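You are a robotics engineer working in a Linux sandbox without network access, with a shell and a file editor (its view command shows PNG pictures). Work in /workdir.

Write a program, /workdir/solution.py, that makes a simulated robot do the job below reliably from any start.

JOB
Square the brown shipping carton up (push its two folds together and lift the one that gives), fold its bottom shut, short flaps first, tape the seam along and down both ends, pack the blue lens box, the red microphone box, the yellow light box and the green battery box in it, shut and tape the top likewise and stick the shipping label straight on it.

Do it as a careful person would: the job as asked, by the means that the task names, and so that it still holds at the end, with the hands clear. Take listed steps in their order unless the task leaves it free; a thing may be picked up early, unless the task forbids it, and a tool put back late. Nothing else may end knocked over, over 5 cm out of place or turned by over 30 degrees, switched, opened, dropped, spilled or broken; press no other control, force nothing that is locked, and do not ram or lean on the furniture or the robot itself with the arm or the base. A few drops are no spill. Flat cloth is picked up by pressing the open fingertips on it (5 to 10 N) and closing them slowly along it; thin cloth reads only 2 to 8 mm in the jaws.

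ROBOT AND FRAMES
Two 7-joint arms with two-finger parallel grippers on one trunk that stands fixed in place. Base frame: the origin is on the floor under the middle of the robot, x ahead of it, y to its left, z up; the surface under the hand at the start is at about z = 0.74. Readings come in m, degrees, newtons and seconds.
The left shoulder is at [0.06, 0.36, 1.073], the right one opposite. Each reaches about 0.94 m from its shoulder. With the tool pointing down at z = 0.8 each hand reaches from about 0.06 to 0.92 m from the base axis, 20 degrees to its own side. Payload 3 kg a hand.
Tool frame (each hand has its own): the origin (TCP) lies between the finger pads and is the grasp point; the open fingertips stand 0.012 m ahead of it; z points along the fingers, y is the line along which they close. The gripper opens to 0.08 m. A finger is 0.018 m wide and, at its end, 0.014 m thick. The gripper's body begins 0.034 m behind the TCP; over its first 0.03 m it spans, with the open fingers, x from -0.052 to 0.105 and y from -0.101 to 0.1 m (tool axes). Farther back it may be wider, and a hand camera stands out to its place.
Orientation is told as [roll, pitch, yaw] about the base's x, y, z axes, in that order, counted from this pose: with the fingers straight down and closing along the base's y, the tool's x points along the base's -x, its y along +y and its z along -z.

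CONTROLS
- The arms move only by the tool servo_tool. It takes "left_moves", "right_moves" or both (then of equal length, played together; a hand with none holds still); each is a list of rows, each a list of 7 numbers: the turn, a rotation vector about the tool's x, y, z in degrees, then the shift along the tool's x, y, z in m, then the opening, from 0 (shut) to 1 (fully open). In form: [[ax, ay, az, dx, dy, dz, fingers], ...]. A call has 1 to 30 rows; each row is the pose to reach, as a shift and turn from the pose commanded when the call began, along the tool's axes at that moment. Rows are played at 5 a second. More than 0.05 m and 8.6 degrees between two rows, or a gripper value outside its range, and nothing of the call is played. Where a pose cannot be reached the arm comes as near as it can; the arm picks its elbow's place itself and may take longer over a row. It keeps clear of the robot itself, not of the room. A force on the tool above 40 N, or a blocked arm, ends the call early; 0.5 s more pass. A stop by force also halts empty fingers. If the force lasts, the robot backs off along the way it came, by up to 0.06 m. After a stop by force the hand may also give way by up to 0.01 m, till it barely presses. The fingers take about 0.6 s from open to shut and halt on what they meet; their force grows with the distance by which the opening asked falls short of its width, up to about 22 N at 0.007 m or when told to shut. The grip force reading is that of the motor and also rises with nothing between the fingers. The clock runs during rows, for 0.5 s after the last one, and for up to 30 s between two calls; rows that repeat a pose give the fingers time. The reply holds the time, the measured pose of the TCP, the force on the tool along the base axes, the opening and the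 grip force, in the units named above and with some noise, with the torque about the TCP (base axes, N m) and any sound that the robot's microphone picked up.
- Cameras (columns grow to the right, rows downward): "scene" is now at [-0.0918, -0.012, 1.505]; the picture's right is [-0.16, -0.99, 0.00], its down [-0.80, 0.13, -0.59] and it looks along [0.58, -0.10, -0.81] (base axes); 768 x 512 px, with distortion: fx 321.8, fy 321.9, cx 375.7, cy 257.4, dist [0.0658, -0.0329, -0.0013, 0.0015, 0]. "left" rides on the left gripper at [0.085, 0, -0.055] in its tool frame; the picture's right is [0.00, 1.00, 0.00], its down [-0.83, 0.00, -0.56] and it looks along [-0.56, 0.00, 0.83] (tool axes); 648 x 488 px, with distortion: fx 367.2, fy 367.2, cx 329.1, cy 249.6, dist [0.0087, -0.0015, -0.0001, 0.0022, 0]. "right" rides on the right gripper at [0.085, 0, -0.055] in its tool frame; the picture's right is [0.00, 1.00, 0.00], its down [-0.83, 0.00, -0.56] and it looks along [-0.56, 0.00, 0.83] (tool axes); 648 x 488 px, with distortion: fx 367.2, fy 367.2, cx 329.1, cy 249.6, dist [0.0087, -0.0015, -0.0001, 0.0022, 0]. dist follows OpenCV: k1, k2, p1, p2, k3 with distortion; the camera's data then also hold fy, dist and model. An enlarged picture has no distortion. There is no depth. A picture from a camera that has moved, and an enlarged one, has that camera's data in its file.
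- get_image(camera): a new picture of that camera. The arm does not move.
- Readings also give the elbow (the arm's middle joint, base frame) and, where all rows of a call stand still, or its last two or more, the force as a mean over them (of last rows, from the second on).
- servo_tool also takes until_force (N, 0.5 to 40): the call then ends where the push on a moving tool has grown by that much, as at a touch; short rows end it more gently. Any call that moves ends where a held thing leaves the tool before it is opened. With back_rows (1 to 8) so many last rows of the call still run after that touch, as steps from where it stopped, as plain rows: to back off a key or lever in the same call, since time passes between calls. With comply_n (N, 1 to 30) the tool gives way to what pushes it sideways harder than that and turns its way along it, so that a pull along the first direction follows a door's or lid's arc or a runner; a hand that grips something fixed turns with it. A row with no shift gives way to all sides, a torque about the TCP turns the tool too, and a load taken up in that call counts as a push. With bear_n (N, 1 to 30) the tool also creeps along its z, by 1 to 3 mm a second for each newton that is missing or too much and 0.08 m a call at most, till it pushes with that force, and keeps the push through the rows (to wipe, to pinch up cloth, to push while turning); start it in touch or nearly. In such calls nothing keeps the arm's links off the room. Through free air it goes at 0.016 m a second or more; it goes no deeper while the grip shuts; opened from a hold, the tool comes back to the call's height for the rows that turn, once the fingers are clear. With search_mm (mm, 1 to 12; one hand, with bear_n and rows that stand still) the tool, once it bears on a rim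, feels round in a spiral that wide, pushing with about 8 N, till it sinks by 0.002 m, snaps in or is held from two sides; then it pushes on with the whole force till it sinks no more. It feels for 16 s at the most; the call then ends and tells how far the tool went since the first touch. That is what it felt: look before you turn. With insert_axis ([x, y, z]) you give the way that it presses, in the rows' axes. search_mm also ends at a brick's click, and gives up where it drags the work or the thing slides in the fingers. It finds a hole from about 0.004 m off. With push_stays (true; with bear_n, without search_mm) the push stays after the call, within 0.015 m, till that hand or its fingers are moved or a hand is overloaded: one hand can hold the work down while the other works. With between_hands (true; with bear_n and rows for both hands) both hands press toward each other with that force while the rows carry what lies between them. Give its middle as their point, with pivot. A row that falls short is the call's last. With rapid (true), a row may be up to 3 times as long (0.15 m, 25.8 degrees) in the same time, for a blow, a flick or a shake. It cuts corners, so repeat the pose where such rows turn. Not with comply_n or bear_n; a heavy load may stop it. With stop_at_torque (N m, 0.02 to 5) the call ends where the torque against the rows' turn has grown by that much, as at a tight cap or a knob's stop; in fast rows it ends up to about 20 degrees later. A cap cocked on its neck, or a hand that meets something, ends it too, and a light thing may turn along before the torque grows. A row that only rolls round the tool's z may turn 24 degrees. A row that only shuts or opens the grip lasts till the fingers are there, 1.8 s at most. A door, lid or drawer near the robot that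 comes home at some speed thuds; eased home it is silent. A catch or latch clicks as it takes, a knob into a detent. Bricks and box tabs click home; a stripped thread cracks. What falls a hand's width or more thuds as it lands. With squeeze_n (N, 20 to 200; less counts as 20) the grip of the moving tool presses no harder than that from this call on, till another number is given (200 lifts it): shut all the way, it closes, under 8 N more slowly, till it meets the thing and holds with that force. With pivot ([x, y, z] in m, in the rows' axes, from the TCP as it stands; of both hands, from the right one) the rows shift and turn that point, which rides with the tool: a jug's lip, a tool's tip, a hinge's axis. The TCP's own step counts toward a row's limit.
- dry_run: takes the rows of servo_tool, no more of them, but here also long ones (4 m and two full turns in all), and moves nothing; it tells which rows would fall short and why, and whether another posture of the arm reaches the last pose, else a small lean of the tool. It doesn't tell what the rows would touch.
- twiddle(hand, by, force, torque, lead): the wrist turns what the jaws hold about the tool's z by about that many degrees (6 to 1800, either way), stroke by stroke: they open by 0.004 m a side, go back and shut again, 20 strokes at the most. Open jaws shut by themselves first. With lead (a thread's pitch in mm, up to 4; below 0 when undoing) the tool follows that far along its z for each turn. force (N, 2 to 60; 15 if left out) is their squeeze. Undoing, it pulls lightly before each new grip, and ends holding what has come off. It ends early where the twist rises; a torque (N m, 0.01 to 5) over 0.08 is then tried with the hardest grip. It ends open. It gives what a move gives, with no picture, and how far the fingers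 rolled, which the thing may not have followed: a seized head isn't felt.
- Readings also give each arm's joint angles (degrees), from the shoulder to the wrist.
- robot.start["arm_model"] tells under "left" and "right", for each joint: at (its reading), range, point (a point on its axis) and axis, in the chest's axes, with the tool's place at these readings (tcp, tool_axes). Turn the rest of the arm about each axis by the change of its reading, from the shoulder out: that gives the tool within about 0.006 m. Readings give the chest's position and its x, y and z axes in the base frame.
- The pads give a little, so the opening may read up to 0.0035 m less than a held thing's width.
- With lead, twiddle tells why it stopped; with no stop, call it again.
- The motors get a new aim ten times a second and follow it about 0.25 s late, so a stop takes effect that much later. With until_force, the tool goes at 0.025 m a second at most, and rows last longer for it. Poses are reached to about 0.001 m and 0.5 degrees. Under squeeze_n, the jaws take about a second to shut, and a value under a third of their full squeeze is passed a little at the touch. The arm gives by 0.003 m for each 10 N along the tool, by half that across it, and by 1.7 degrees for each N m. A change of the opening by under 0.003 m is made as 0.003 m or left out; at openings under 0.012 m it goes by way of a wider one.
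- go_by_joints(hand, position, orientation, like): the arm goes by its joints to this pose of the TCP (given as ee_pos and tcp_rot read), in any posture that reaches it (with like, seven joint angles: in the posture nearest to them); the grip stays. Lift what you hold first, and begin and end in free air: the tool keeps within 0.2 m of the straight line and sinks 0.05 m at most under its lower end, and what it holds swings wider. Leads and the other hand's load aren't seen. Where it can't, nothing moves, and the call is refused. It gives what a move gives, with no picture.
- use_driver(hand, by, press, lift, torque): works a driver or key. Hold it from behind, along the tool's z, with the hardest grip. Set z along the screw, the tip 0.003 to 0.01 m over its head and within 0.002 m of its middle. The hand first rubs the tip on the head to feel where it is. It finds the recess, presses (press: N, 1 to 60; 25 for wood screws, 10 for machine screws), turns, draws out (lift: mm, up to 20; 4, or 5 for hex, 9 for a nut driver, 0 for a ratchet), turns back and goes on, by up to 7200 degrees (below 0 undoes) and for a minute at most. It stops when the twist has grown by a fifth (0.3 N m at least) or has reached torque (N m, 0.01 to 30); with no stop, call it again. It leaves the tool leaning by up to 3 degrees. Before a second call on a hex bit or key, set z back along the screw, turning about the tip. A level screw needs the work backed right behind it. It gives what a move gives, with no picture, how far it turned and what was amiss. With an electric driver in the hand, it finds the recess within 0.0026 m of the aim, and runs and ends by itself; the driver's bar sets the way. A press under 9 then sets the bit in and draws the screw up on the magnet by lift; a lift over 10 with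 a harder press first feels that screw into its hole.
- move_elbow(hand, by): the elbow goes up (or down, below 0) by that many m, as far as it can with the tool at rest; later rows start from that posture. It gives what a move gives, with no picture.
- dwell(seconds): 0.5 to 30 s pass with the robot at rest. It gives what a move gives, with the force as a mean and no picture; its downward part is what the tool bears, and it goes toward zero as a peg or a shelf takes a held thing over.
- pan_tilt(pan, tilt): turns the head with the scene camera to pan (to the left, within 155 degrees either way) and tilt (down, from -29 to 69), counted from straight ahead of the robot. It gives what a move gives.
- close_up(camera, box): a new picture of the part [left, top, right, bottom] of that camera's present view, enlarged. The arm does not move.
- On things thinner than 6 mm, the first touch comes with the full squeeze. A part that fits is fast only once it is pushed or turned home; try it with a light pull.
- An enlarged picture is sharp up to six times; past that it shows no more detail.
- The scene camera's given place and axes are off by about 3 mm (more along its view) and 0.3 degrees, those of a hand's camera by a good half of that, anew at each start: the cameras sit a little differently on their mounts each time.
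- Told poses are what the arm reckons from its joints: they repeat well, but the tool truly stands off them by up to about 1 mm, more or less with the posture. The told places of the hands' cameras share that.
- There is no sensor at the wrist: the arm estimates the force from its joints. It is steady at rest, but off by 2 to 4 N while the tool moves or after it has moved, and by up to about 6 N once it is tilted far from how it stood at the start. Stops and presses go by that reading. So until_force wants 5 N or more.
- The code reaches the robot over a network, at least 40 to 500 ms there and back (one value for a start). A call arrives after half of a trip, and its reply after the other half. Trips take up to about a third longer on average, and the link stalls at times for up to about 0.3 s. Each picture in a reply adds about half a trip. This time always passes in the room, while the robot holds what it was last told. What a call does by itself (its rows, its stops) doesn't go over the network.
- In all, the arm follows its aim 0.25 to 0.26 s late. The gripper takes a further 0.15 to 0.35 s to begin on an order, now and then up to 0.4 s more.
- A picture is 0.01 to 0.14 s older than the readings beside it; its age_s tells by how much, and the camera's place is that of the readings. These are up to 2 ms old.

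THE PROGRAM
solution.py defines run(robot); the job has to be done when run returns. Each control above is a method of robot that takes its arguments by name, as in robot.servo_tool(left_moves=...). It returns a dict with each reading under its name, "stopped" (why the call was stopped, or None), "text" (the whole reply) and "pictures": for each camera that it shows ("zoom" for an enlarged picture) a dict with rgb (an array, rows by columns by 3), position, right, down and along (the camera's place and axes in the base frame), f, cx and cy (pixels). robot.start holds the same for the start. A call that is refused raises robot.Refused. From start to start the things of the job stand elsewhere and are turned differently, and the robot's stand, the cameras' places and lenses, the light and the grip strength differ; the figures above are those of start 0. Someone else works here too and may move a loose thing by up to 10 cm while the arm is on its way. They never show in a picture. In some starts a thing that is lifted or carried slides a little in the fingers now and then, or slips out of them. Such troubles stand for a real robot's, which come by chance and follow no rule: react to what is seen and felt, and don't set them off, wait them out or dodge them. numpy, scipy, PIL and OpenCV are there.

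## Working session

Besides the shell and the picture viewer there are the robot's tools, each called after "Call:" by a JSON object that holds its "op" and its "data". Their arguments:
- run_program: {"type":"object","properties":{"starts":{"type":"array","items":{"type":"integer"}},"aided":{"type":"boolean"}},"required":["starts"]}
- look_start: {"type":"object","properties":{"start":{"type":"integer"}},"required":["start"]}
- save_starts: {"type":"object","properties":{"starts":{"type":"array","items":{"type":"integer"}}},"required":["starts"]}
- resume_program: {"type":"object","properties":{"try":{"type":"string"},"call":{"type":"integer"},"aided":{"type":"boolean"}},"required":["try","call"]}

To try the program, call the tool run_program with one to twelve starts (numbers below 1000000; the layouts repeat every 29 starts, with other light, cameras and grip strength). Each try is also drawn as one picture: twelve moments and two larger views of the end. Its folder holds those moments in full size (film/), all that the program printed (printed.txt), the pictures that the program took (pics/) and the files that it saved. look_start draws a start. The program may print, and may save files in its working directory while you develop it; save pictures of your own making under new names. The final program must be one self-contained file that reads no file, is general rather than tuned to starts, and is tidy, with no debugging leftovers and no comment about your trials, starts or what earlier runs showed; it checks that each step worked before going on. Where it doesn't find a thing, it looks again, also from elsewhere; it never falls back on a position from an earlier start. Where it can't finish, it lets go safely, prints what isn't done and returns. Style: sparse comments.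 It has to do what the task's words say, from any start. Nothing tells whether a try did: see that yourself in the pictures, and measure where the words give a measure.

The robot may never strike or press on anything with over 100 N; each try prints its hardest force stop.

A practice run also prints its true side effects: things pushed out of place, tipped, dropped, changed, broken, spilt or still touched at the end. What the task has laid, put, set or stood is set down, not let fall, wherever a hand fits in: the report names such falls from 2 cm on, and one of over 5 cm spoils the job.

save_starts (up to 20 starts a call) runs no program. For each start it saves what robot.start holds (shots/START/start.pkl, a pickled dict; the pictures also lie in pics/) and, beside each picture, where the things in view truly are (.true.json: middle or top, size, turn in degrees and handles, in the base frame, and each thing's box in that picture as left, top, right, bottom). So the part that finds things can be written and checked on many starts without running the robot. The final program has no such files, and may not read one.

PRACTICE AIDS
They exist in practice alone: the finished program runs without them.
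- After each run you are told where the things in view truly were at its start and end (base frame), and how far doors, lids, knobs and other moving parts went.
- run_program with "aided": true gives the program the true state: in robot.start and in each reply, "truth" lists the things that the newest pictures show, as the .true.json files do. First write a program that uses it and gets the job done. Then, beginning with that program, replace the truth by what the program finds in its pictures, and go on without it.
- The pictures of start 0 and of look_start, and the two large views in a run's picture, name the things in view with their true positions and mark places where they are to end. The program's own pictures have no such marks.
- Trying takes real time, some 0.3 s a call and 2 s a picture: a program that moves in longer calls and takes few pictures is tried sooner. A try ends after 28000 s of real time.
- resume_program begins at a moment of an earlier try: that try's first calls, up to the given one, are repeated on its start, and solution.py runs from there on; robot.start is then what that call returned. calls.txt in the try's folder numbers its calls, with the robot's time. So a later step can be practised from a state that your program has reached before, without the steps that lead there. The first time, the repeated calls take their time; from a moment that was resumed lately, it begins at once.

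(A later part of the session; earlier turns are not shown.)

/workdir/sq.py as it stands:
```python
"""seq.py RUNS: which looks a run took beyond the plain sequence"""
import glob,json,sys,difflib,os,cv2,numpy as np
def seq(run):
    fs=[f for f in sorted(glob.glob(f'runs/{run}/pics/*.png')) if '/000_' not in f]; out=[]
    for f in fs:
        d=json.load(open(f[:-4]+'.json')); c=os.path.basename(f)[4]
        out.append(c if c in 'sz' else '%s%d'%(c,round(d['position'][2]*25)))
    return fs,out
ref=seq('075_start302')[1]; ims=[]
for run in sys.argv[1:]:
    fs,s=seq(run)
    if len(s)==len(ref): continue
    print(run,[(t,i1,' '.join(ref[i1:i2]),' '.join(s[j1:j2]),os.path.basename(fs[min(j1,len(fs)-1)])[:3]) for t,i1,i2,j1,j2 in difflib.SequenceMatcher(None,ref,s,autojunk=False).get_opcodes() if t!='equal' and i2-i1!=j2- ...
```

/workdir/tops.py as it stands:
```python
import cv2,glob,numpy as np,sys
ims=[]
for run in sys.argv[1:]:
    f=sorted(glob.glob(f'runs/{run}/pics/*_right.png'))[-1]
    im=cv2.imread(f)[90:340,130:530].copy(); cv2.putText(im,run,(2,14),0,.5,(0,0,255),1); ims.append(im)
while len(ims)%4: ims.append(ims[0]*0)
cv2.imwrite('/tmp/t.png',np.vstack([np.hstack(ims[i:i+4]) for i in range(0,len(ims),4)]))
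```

```bash
cd /workdir && ls && diff solution.py final_080.py && echo same && ls -d */080* 080* 2>/dev/null | head -20; cat ends.py | head -40
```

```text
__pycache__
b.sh
back.json
c1.py
c2.py
cal.py
dev
ds.py
ends.py
final.sh
final_075.py
final_080.py
fitns.py
g1.py
g2.py
g3.py
g4.py
g5.py
ik1.py
ik2.py
ik3.py
ik_sw.py
ik_tape.py
ik_tape2.py
ik_tape3.py
lab_ik.py
lay.py
leaf.py
leaflets.json
lg.sh
m1.py
mk.sh
ov.py
pe.py
pics
runs
sheet.py
shots
solution.py
sq.py
src
src_056
src_061
src_074
st.py
st2.py
start0
sv.py
sv2.py
swiv.py
t1.py
tl.sh
tools.py
tops.py
v
va.sh
virt.py
w2.py
w3.py
worst.py
same
runs/080_start313
runs/080_start314
runs/080_start315
runs/080_start316
runs/080_start317
runs/080_start318
runs/080_start319
runs/080_start320
runs/080_start321
runs/080_start322
runs/080_start323
runs/080_start324
import cv2,glob,numpy as np,sys,re,json
rows=[]
for run in sys.argv[1:]:
    calls=sorted(glob.glob(f'runs/{run}/pics/*.json'))
    ims=[]
    for f in calls:
        if 'scene' in f or 'zoom' in f or 'true' in f: continue
        d=json.load(open(f)); z=d['position'][2]; al=d['along']
        if abs(abs(al[0])-.56)<.03 and abs(al[1])<.05 and abs(al[2]+.83)<.02 and min(abs(z-1.008),abs(z-1.087))<.004 and abs(d['position'][1])<.16:
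            ims.append(cv2.resize(cv2.imread(f[:-5]+'.png')[110:230,250:410],None,fx=2,fy=2,interpolation=cv2.INTER_CUBIC))
    ims=(ims[-4:]+[np.zeros((240,320,3),np.uint8)]*4)[:4]; r=np.hstack(ims); cv2.putText(r,run,(2,14),0,.5,(0,0,255),1); rows.append(r)
cv2.imwrite('/tmp/s.png',np.vstack(rows))
```

```bash
cd /workdir && python3 ends.py 080_start{313..318} && cp /tmp/s.png /tmp/s1.png && python3 ends.py 080_start{319..324} && cp /tmp/s.png /tmp/s2.png && python3 tops.py 080_start{313..324} && python3 sq.py 080_start{313..324}
```

```text
080_start314 [('insert', 42, '', 'r26 l23 l23 l22 l26', '243')]
080_start316 [('insert', 35, '', 'l24 l23', '203')]
080_start319 [('insert', 33, '', 'l24 l23', '199')]
080_start322 [('insert', 35, '', 's z l24 l23', '200'), ('insert', 52, '', 'l26 r26 r25 r25 r22 r21 r22', '303')]
080_start323 [('insert', 6, '', 'r25 l25', '015'), ('delete', 7, 'l25 r25', '', '049'), ('insert', 15, '', 'l28 r28 r25 r22 r21 l28 r28 r25 r22 r21', '082')]
```

View /tmp/s1.png

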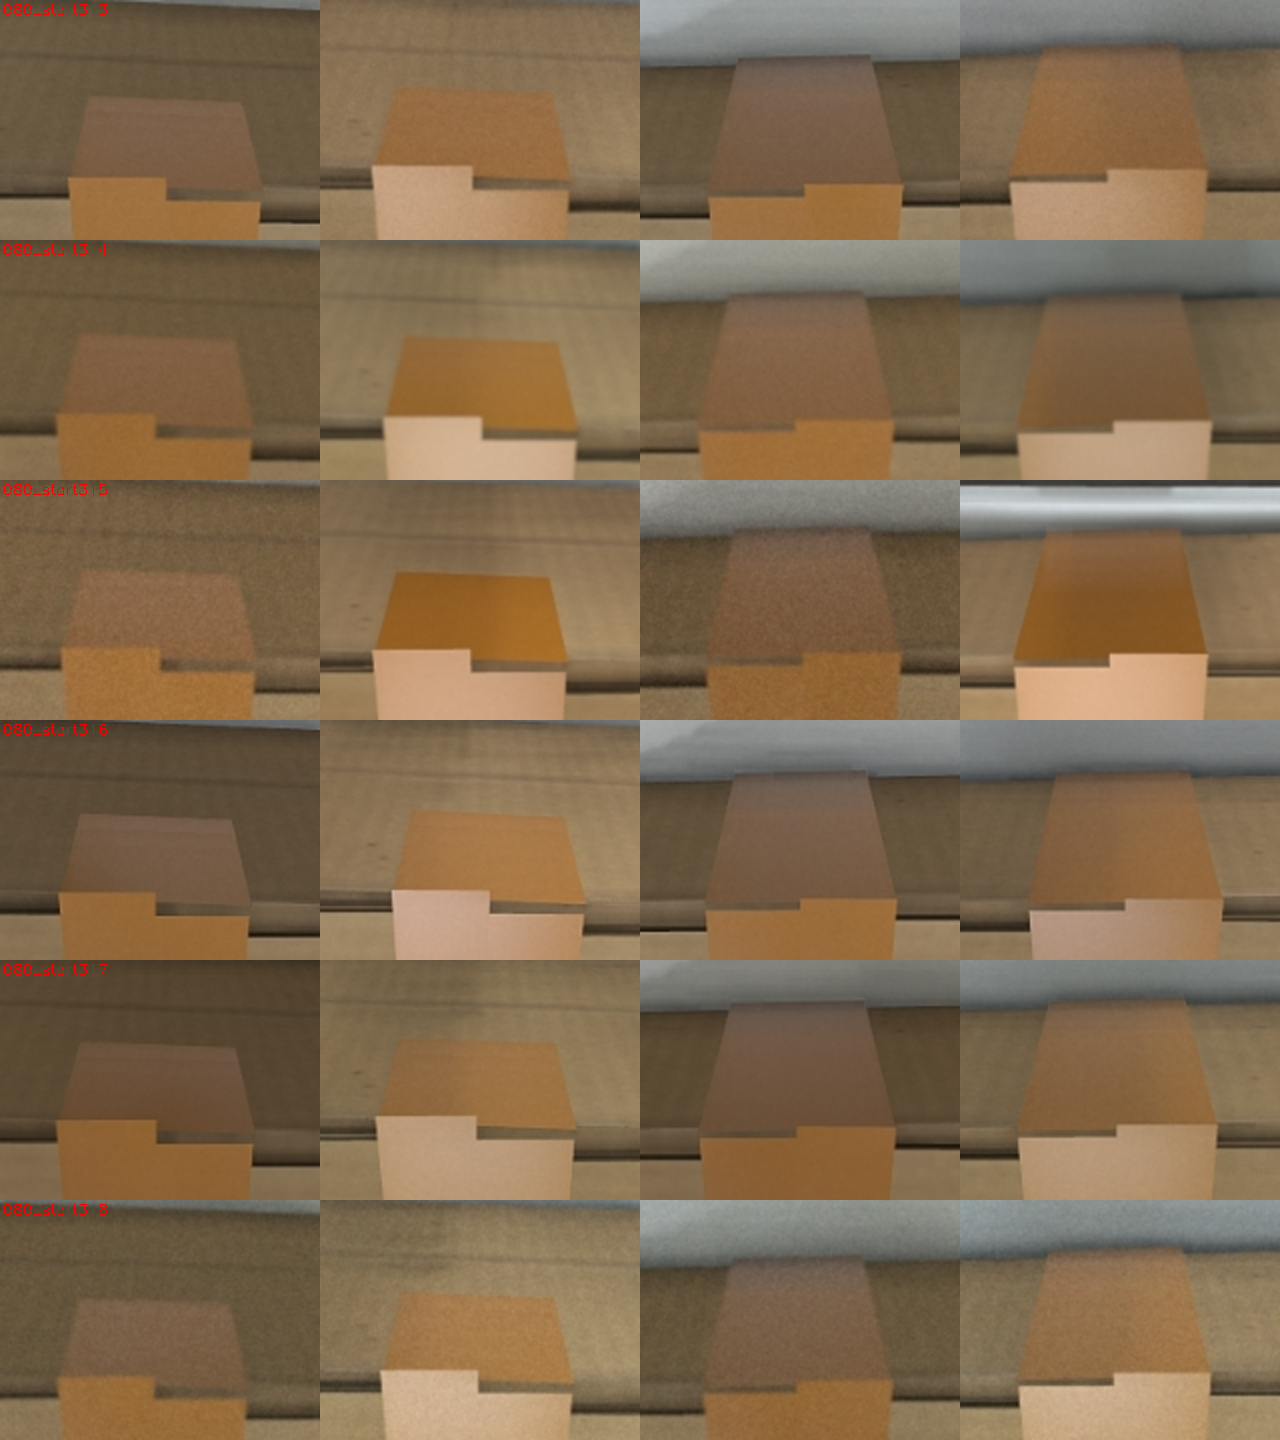

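View /tmp/s2.png

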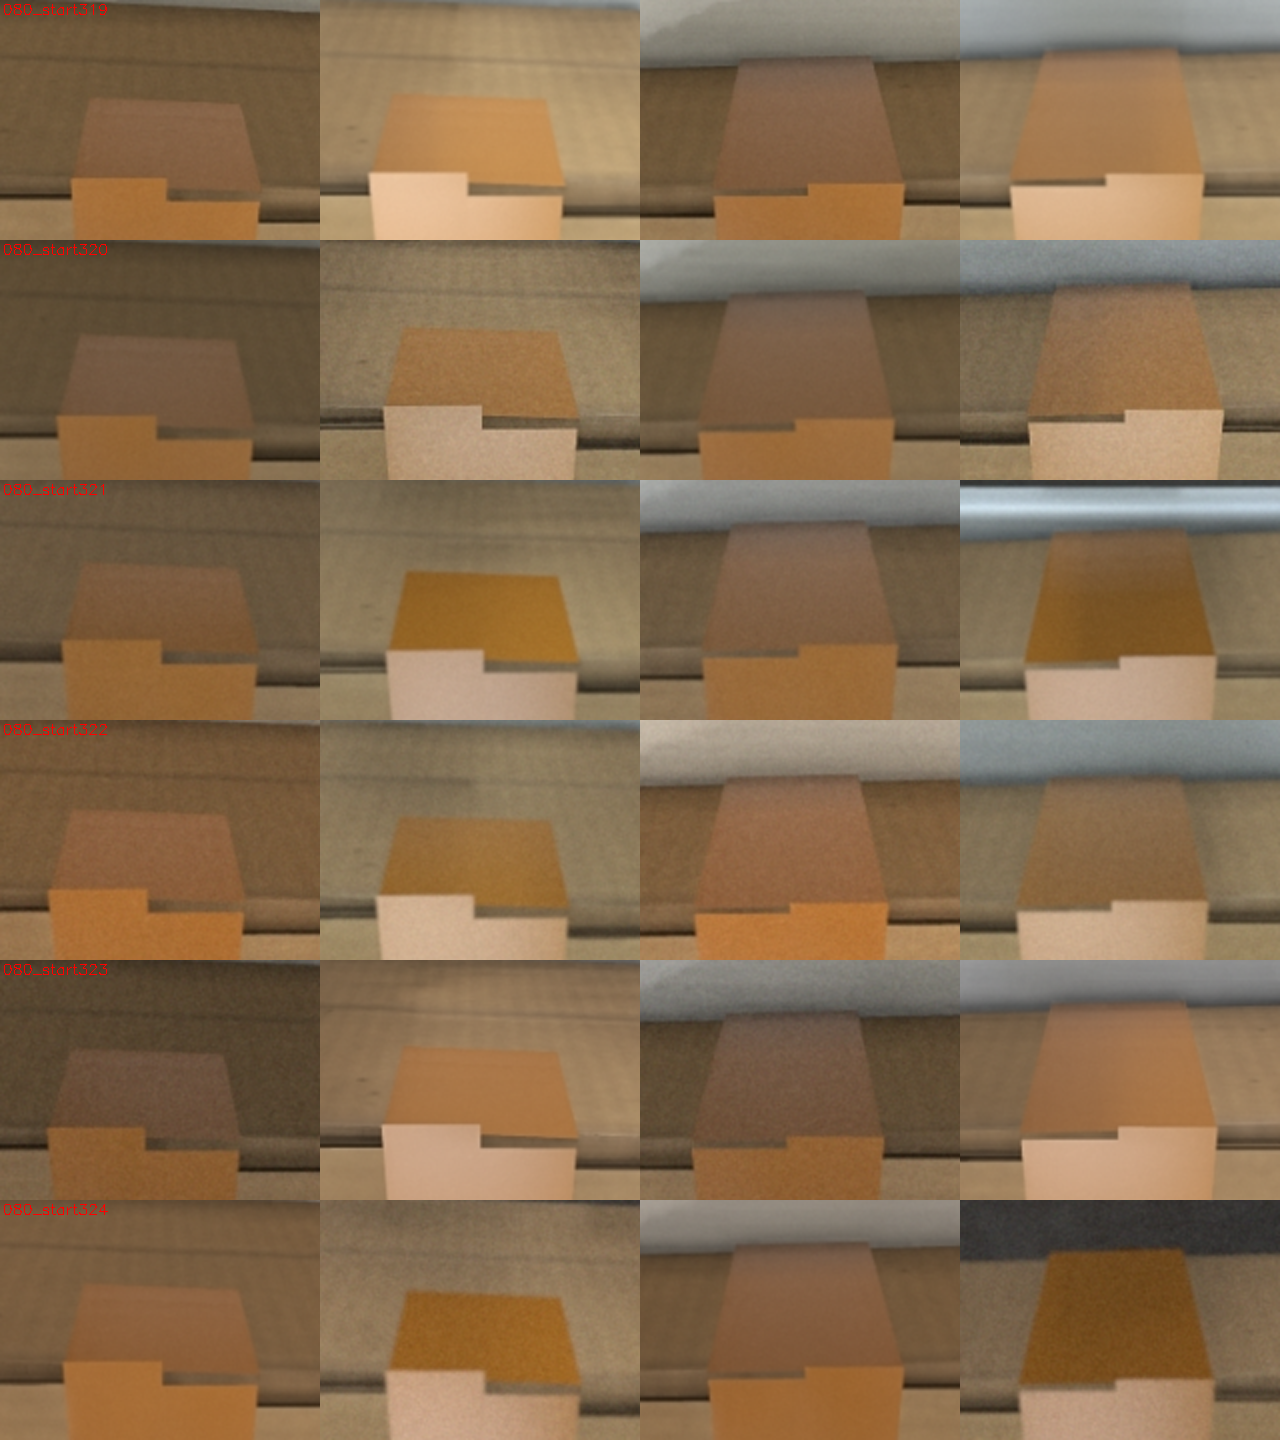

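View /tmp/t.png

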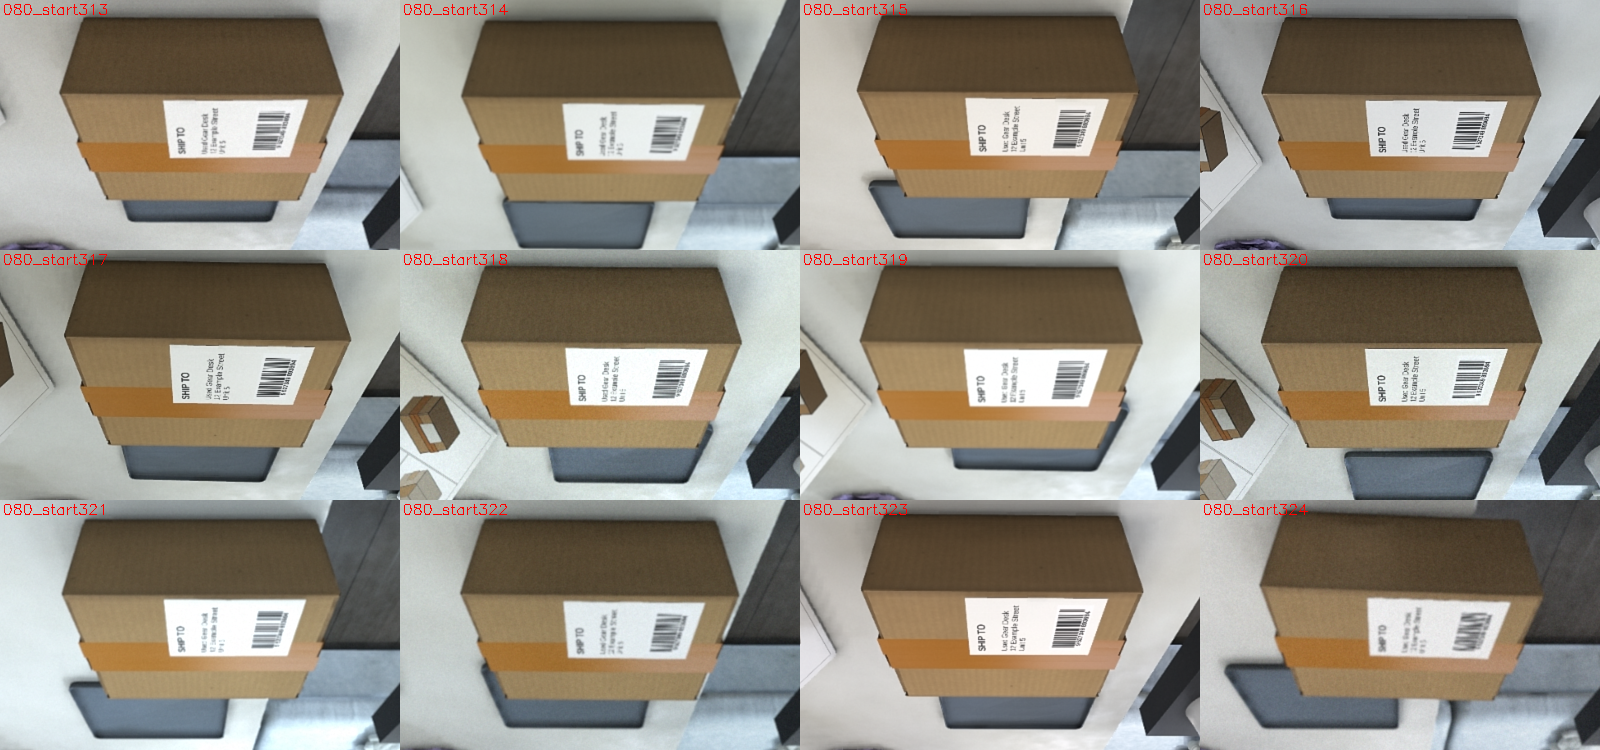

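```bash
cd /workdir && ls runs/080_start322 && cat runs/080_start322/printed.txt && ls runs/080_start322/pics/*.png | xargs -n1 basename | tr '\n' ' '; echo; ls runs/080_start323/pics/*.png | xargs -n1 basename | tr '\n' ' '; echo; ls runs/080_start314/pics/*.png | xargs -n1 basename | tr '\n' ' '; cat sheet.py
```

```text
calls.txt
film
film.png
pics
printed.txt
solution.py
The carton is packed, taped and labelled.
000_left.png 000_right.png 000_scene.png 005_scene.png 006_zoom.png 007_left.png 008_right.png 012_right.png 014_left.png 015_right.png 025_left.png 026_right.png 050_left.png 051_right.png 060_left.png 061_right.png 068_left.png 069_right.png 081_left.png 082_right.png 085_right.png 088_right.png 091_right.png 094_right.png 103_right.png 137_left.png 138_right.png 141_left.png 144_right.png 162_left.png 163_right.png 169_left.png 170_right.png 176_left.png 178_left.png 189_left.png 194_left.png 196_left.png 200_scene.png 201_zoom.png 203_left.png 205_left.png 216_left.png 220_left.png 222_left.png 233_left.png 239_left.png 241_left.png 252_left.png 255_left.png 256_right.png 276_left.png 277_right.png 286_left.png 287_right.png 291_right.png 293_right.png 296_right.png 298_right.png 303_left.png 304_right.png 307_right.png 310_right.png 312_right.png 315_right.png 317_right.png 324_right.png 357_left.png 358_right.png 360_left.png 363_right.png 369_right.png 381_right.png 393_left.png 394_right.png 
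000_left.png 000_right.png 000_scene.png 005_scene.png 006_zoom.png 007_left.png 008_right.png 012_right.png 014_left.png 015_right.png 025_left.png 026_right.png 049_left.png 050_right.png 060_left.png 061_right.png 068_left.png 069_right.png 082_left.png 083_right.png 088_right.png 090_right.png 094_right.png 100_left.png 101_right.png 105_right.png 107_right.png 110_right.png 117_left.png 118_right.png 121_right.png 123_right.png 127_right.png 129_right.png 138_right.png 172_left.png 173_right.png 175_left.png 179_right.png 197_left.png 198_right.png 204_left.png 205_right.png 211_left.png 213_left.png 225_left.png 231_left.png 233_left.png 244_left.png 248_left.png 250_left.png 262_left.png 267_left.png 269_left.png 281_left.png 285_left.png 286_right.png 306_left.png 307_right.png 317_left.png 318_right.png 321_right.png 323_right.png 326_right.png 328_right.png 336_right.png 366_left.png 367_right.png 369_left.png 372_right.png 379_right.png 391_right.png 403_left.png 404_right.png 
000_left.png 000_right.png 000_scene.png 005_scene.png 006_zoom.png 007_left.png 008_right.png 012_right.png 015_left.png 016_right.png 028_left.png 029_right.png 054_left.png 055_right.png 064_left.png 065_right.png 072_left.png 073_right.png 084_left.png 085_right.png 089_right.png 091_right.png 095_right.png 097_right.png 106_right.png 139_left.png 140_right.png 143_left.png 146_right.png 164_left.png 165_right.png 171_left.png 172_right.png 178_left.png 180_left.png 193_left.png 198_left.png 200_left.png 211_left.png 215_left.png 218_left.png 229_left.png 233_left.png 235_left.png 241_left.png 243_right.png 248_left.png 250_left.png 252_left.png 263_left.png 266_left.png 267_right.png 289_left.png 290_right.png 299_left.png 300_right.png 304_right.png 306_right.png 309_right.png 311_right.png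 320_right.png 351_left.png 352_right.png 354_left.png 357_right.png 363_right.png 375_right.png 387_left.png 388_right.png import sys,cv2,numpy as np,glob,os
# usage: sheet.py out cols width files...
out,cols,w=sys.argv[1],int(sys.argv[2]),int(sys.argv[3]); fs=sys.argv[4:]
h=w*3//4 if not all(cv2.imread(f).shape[1]==768 for f in fs) else w*2//3
ims=[]
for f in fs:
    im=cv2.imread(f); s=min(w/im.shape[1],h/im.shape[0]); im=cv2.resize(im,None,fx=s,fy=s,interpolation=cv2.INTER_AREA if s<1 else cv2.INTER_CUBIC)
    c=np.zeros((h,w,3),np.uint8); c[:im.shape[0],:im.shape[1]]=im[:h,:w]
    cv2.putText(c,os.path.basename(f)[:-4],(4,16),0,0.55,(0,0,255),2); ims.append(c)
while len(ims)%cols: ims.append(np.zeros_like(ims[0]))
cv2.imwrite(out,np.vstack([np.hstack(ims[i:i+cols]) for i in range(0,len(ims),cols)]))
```

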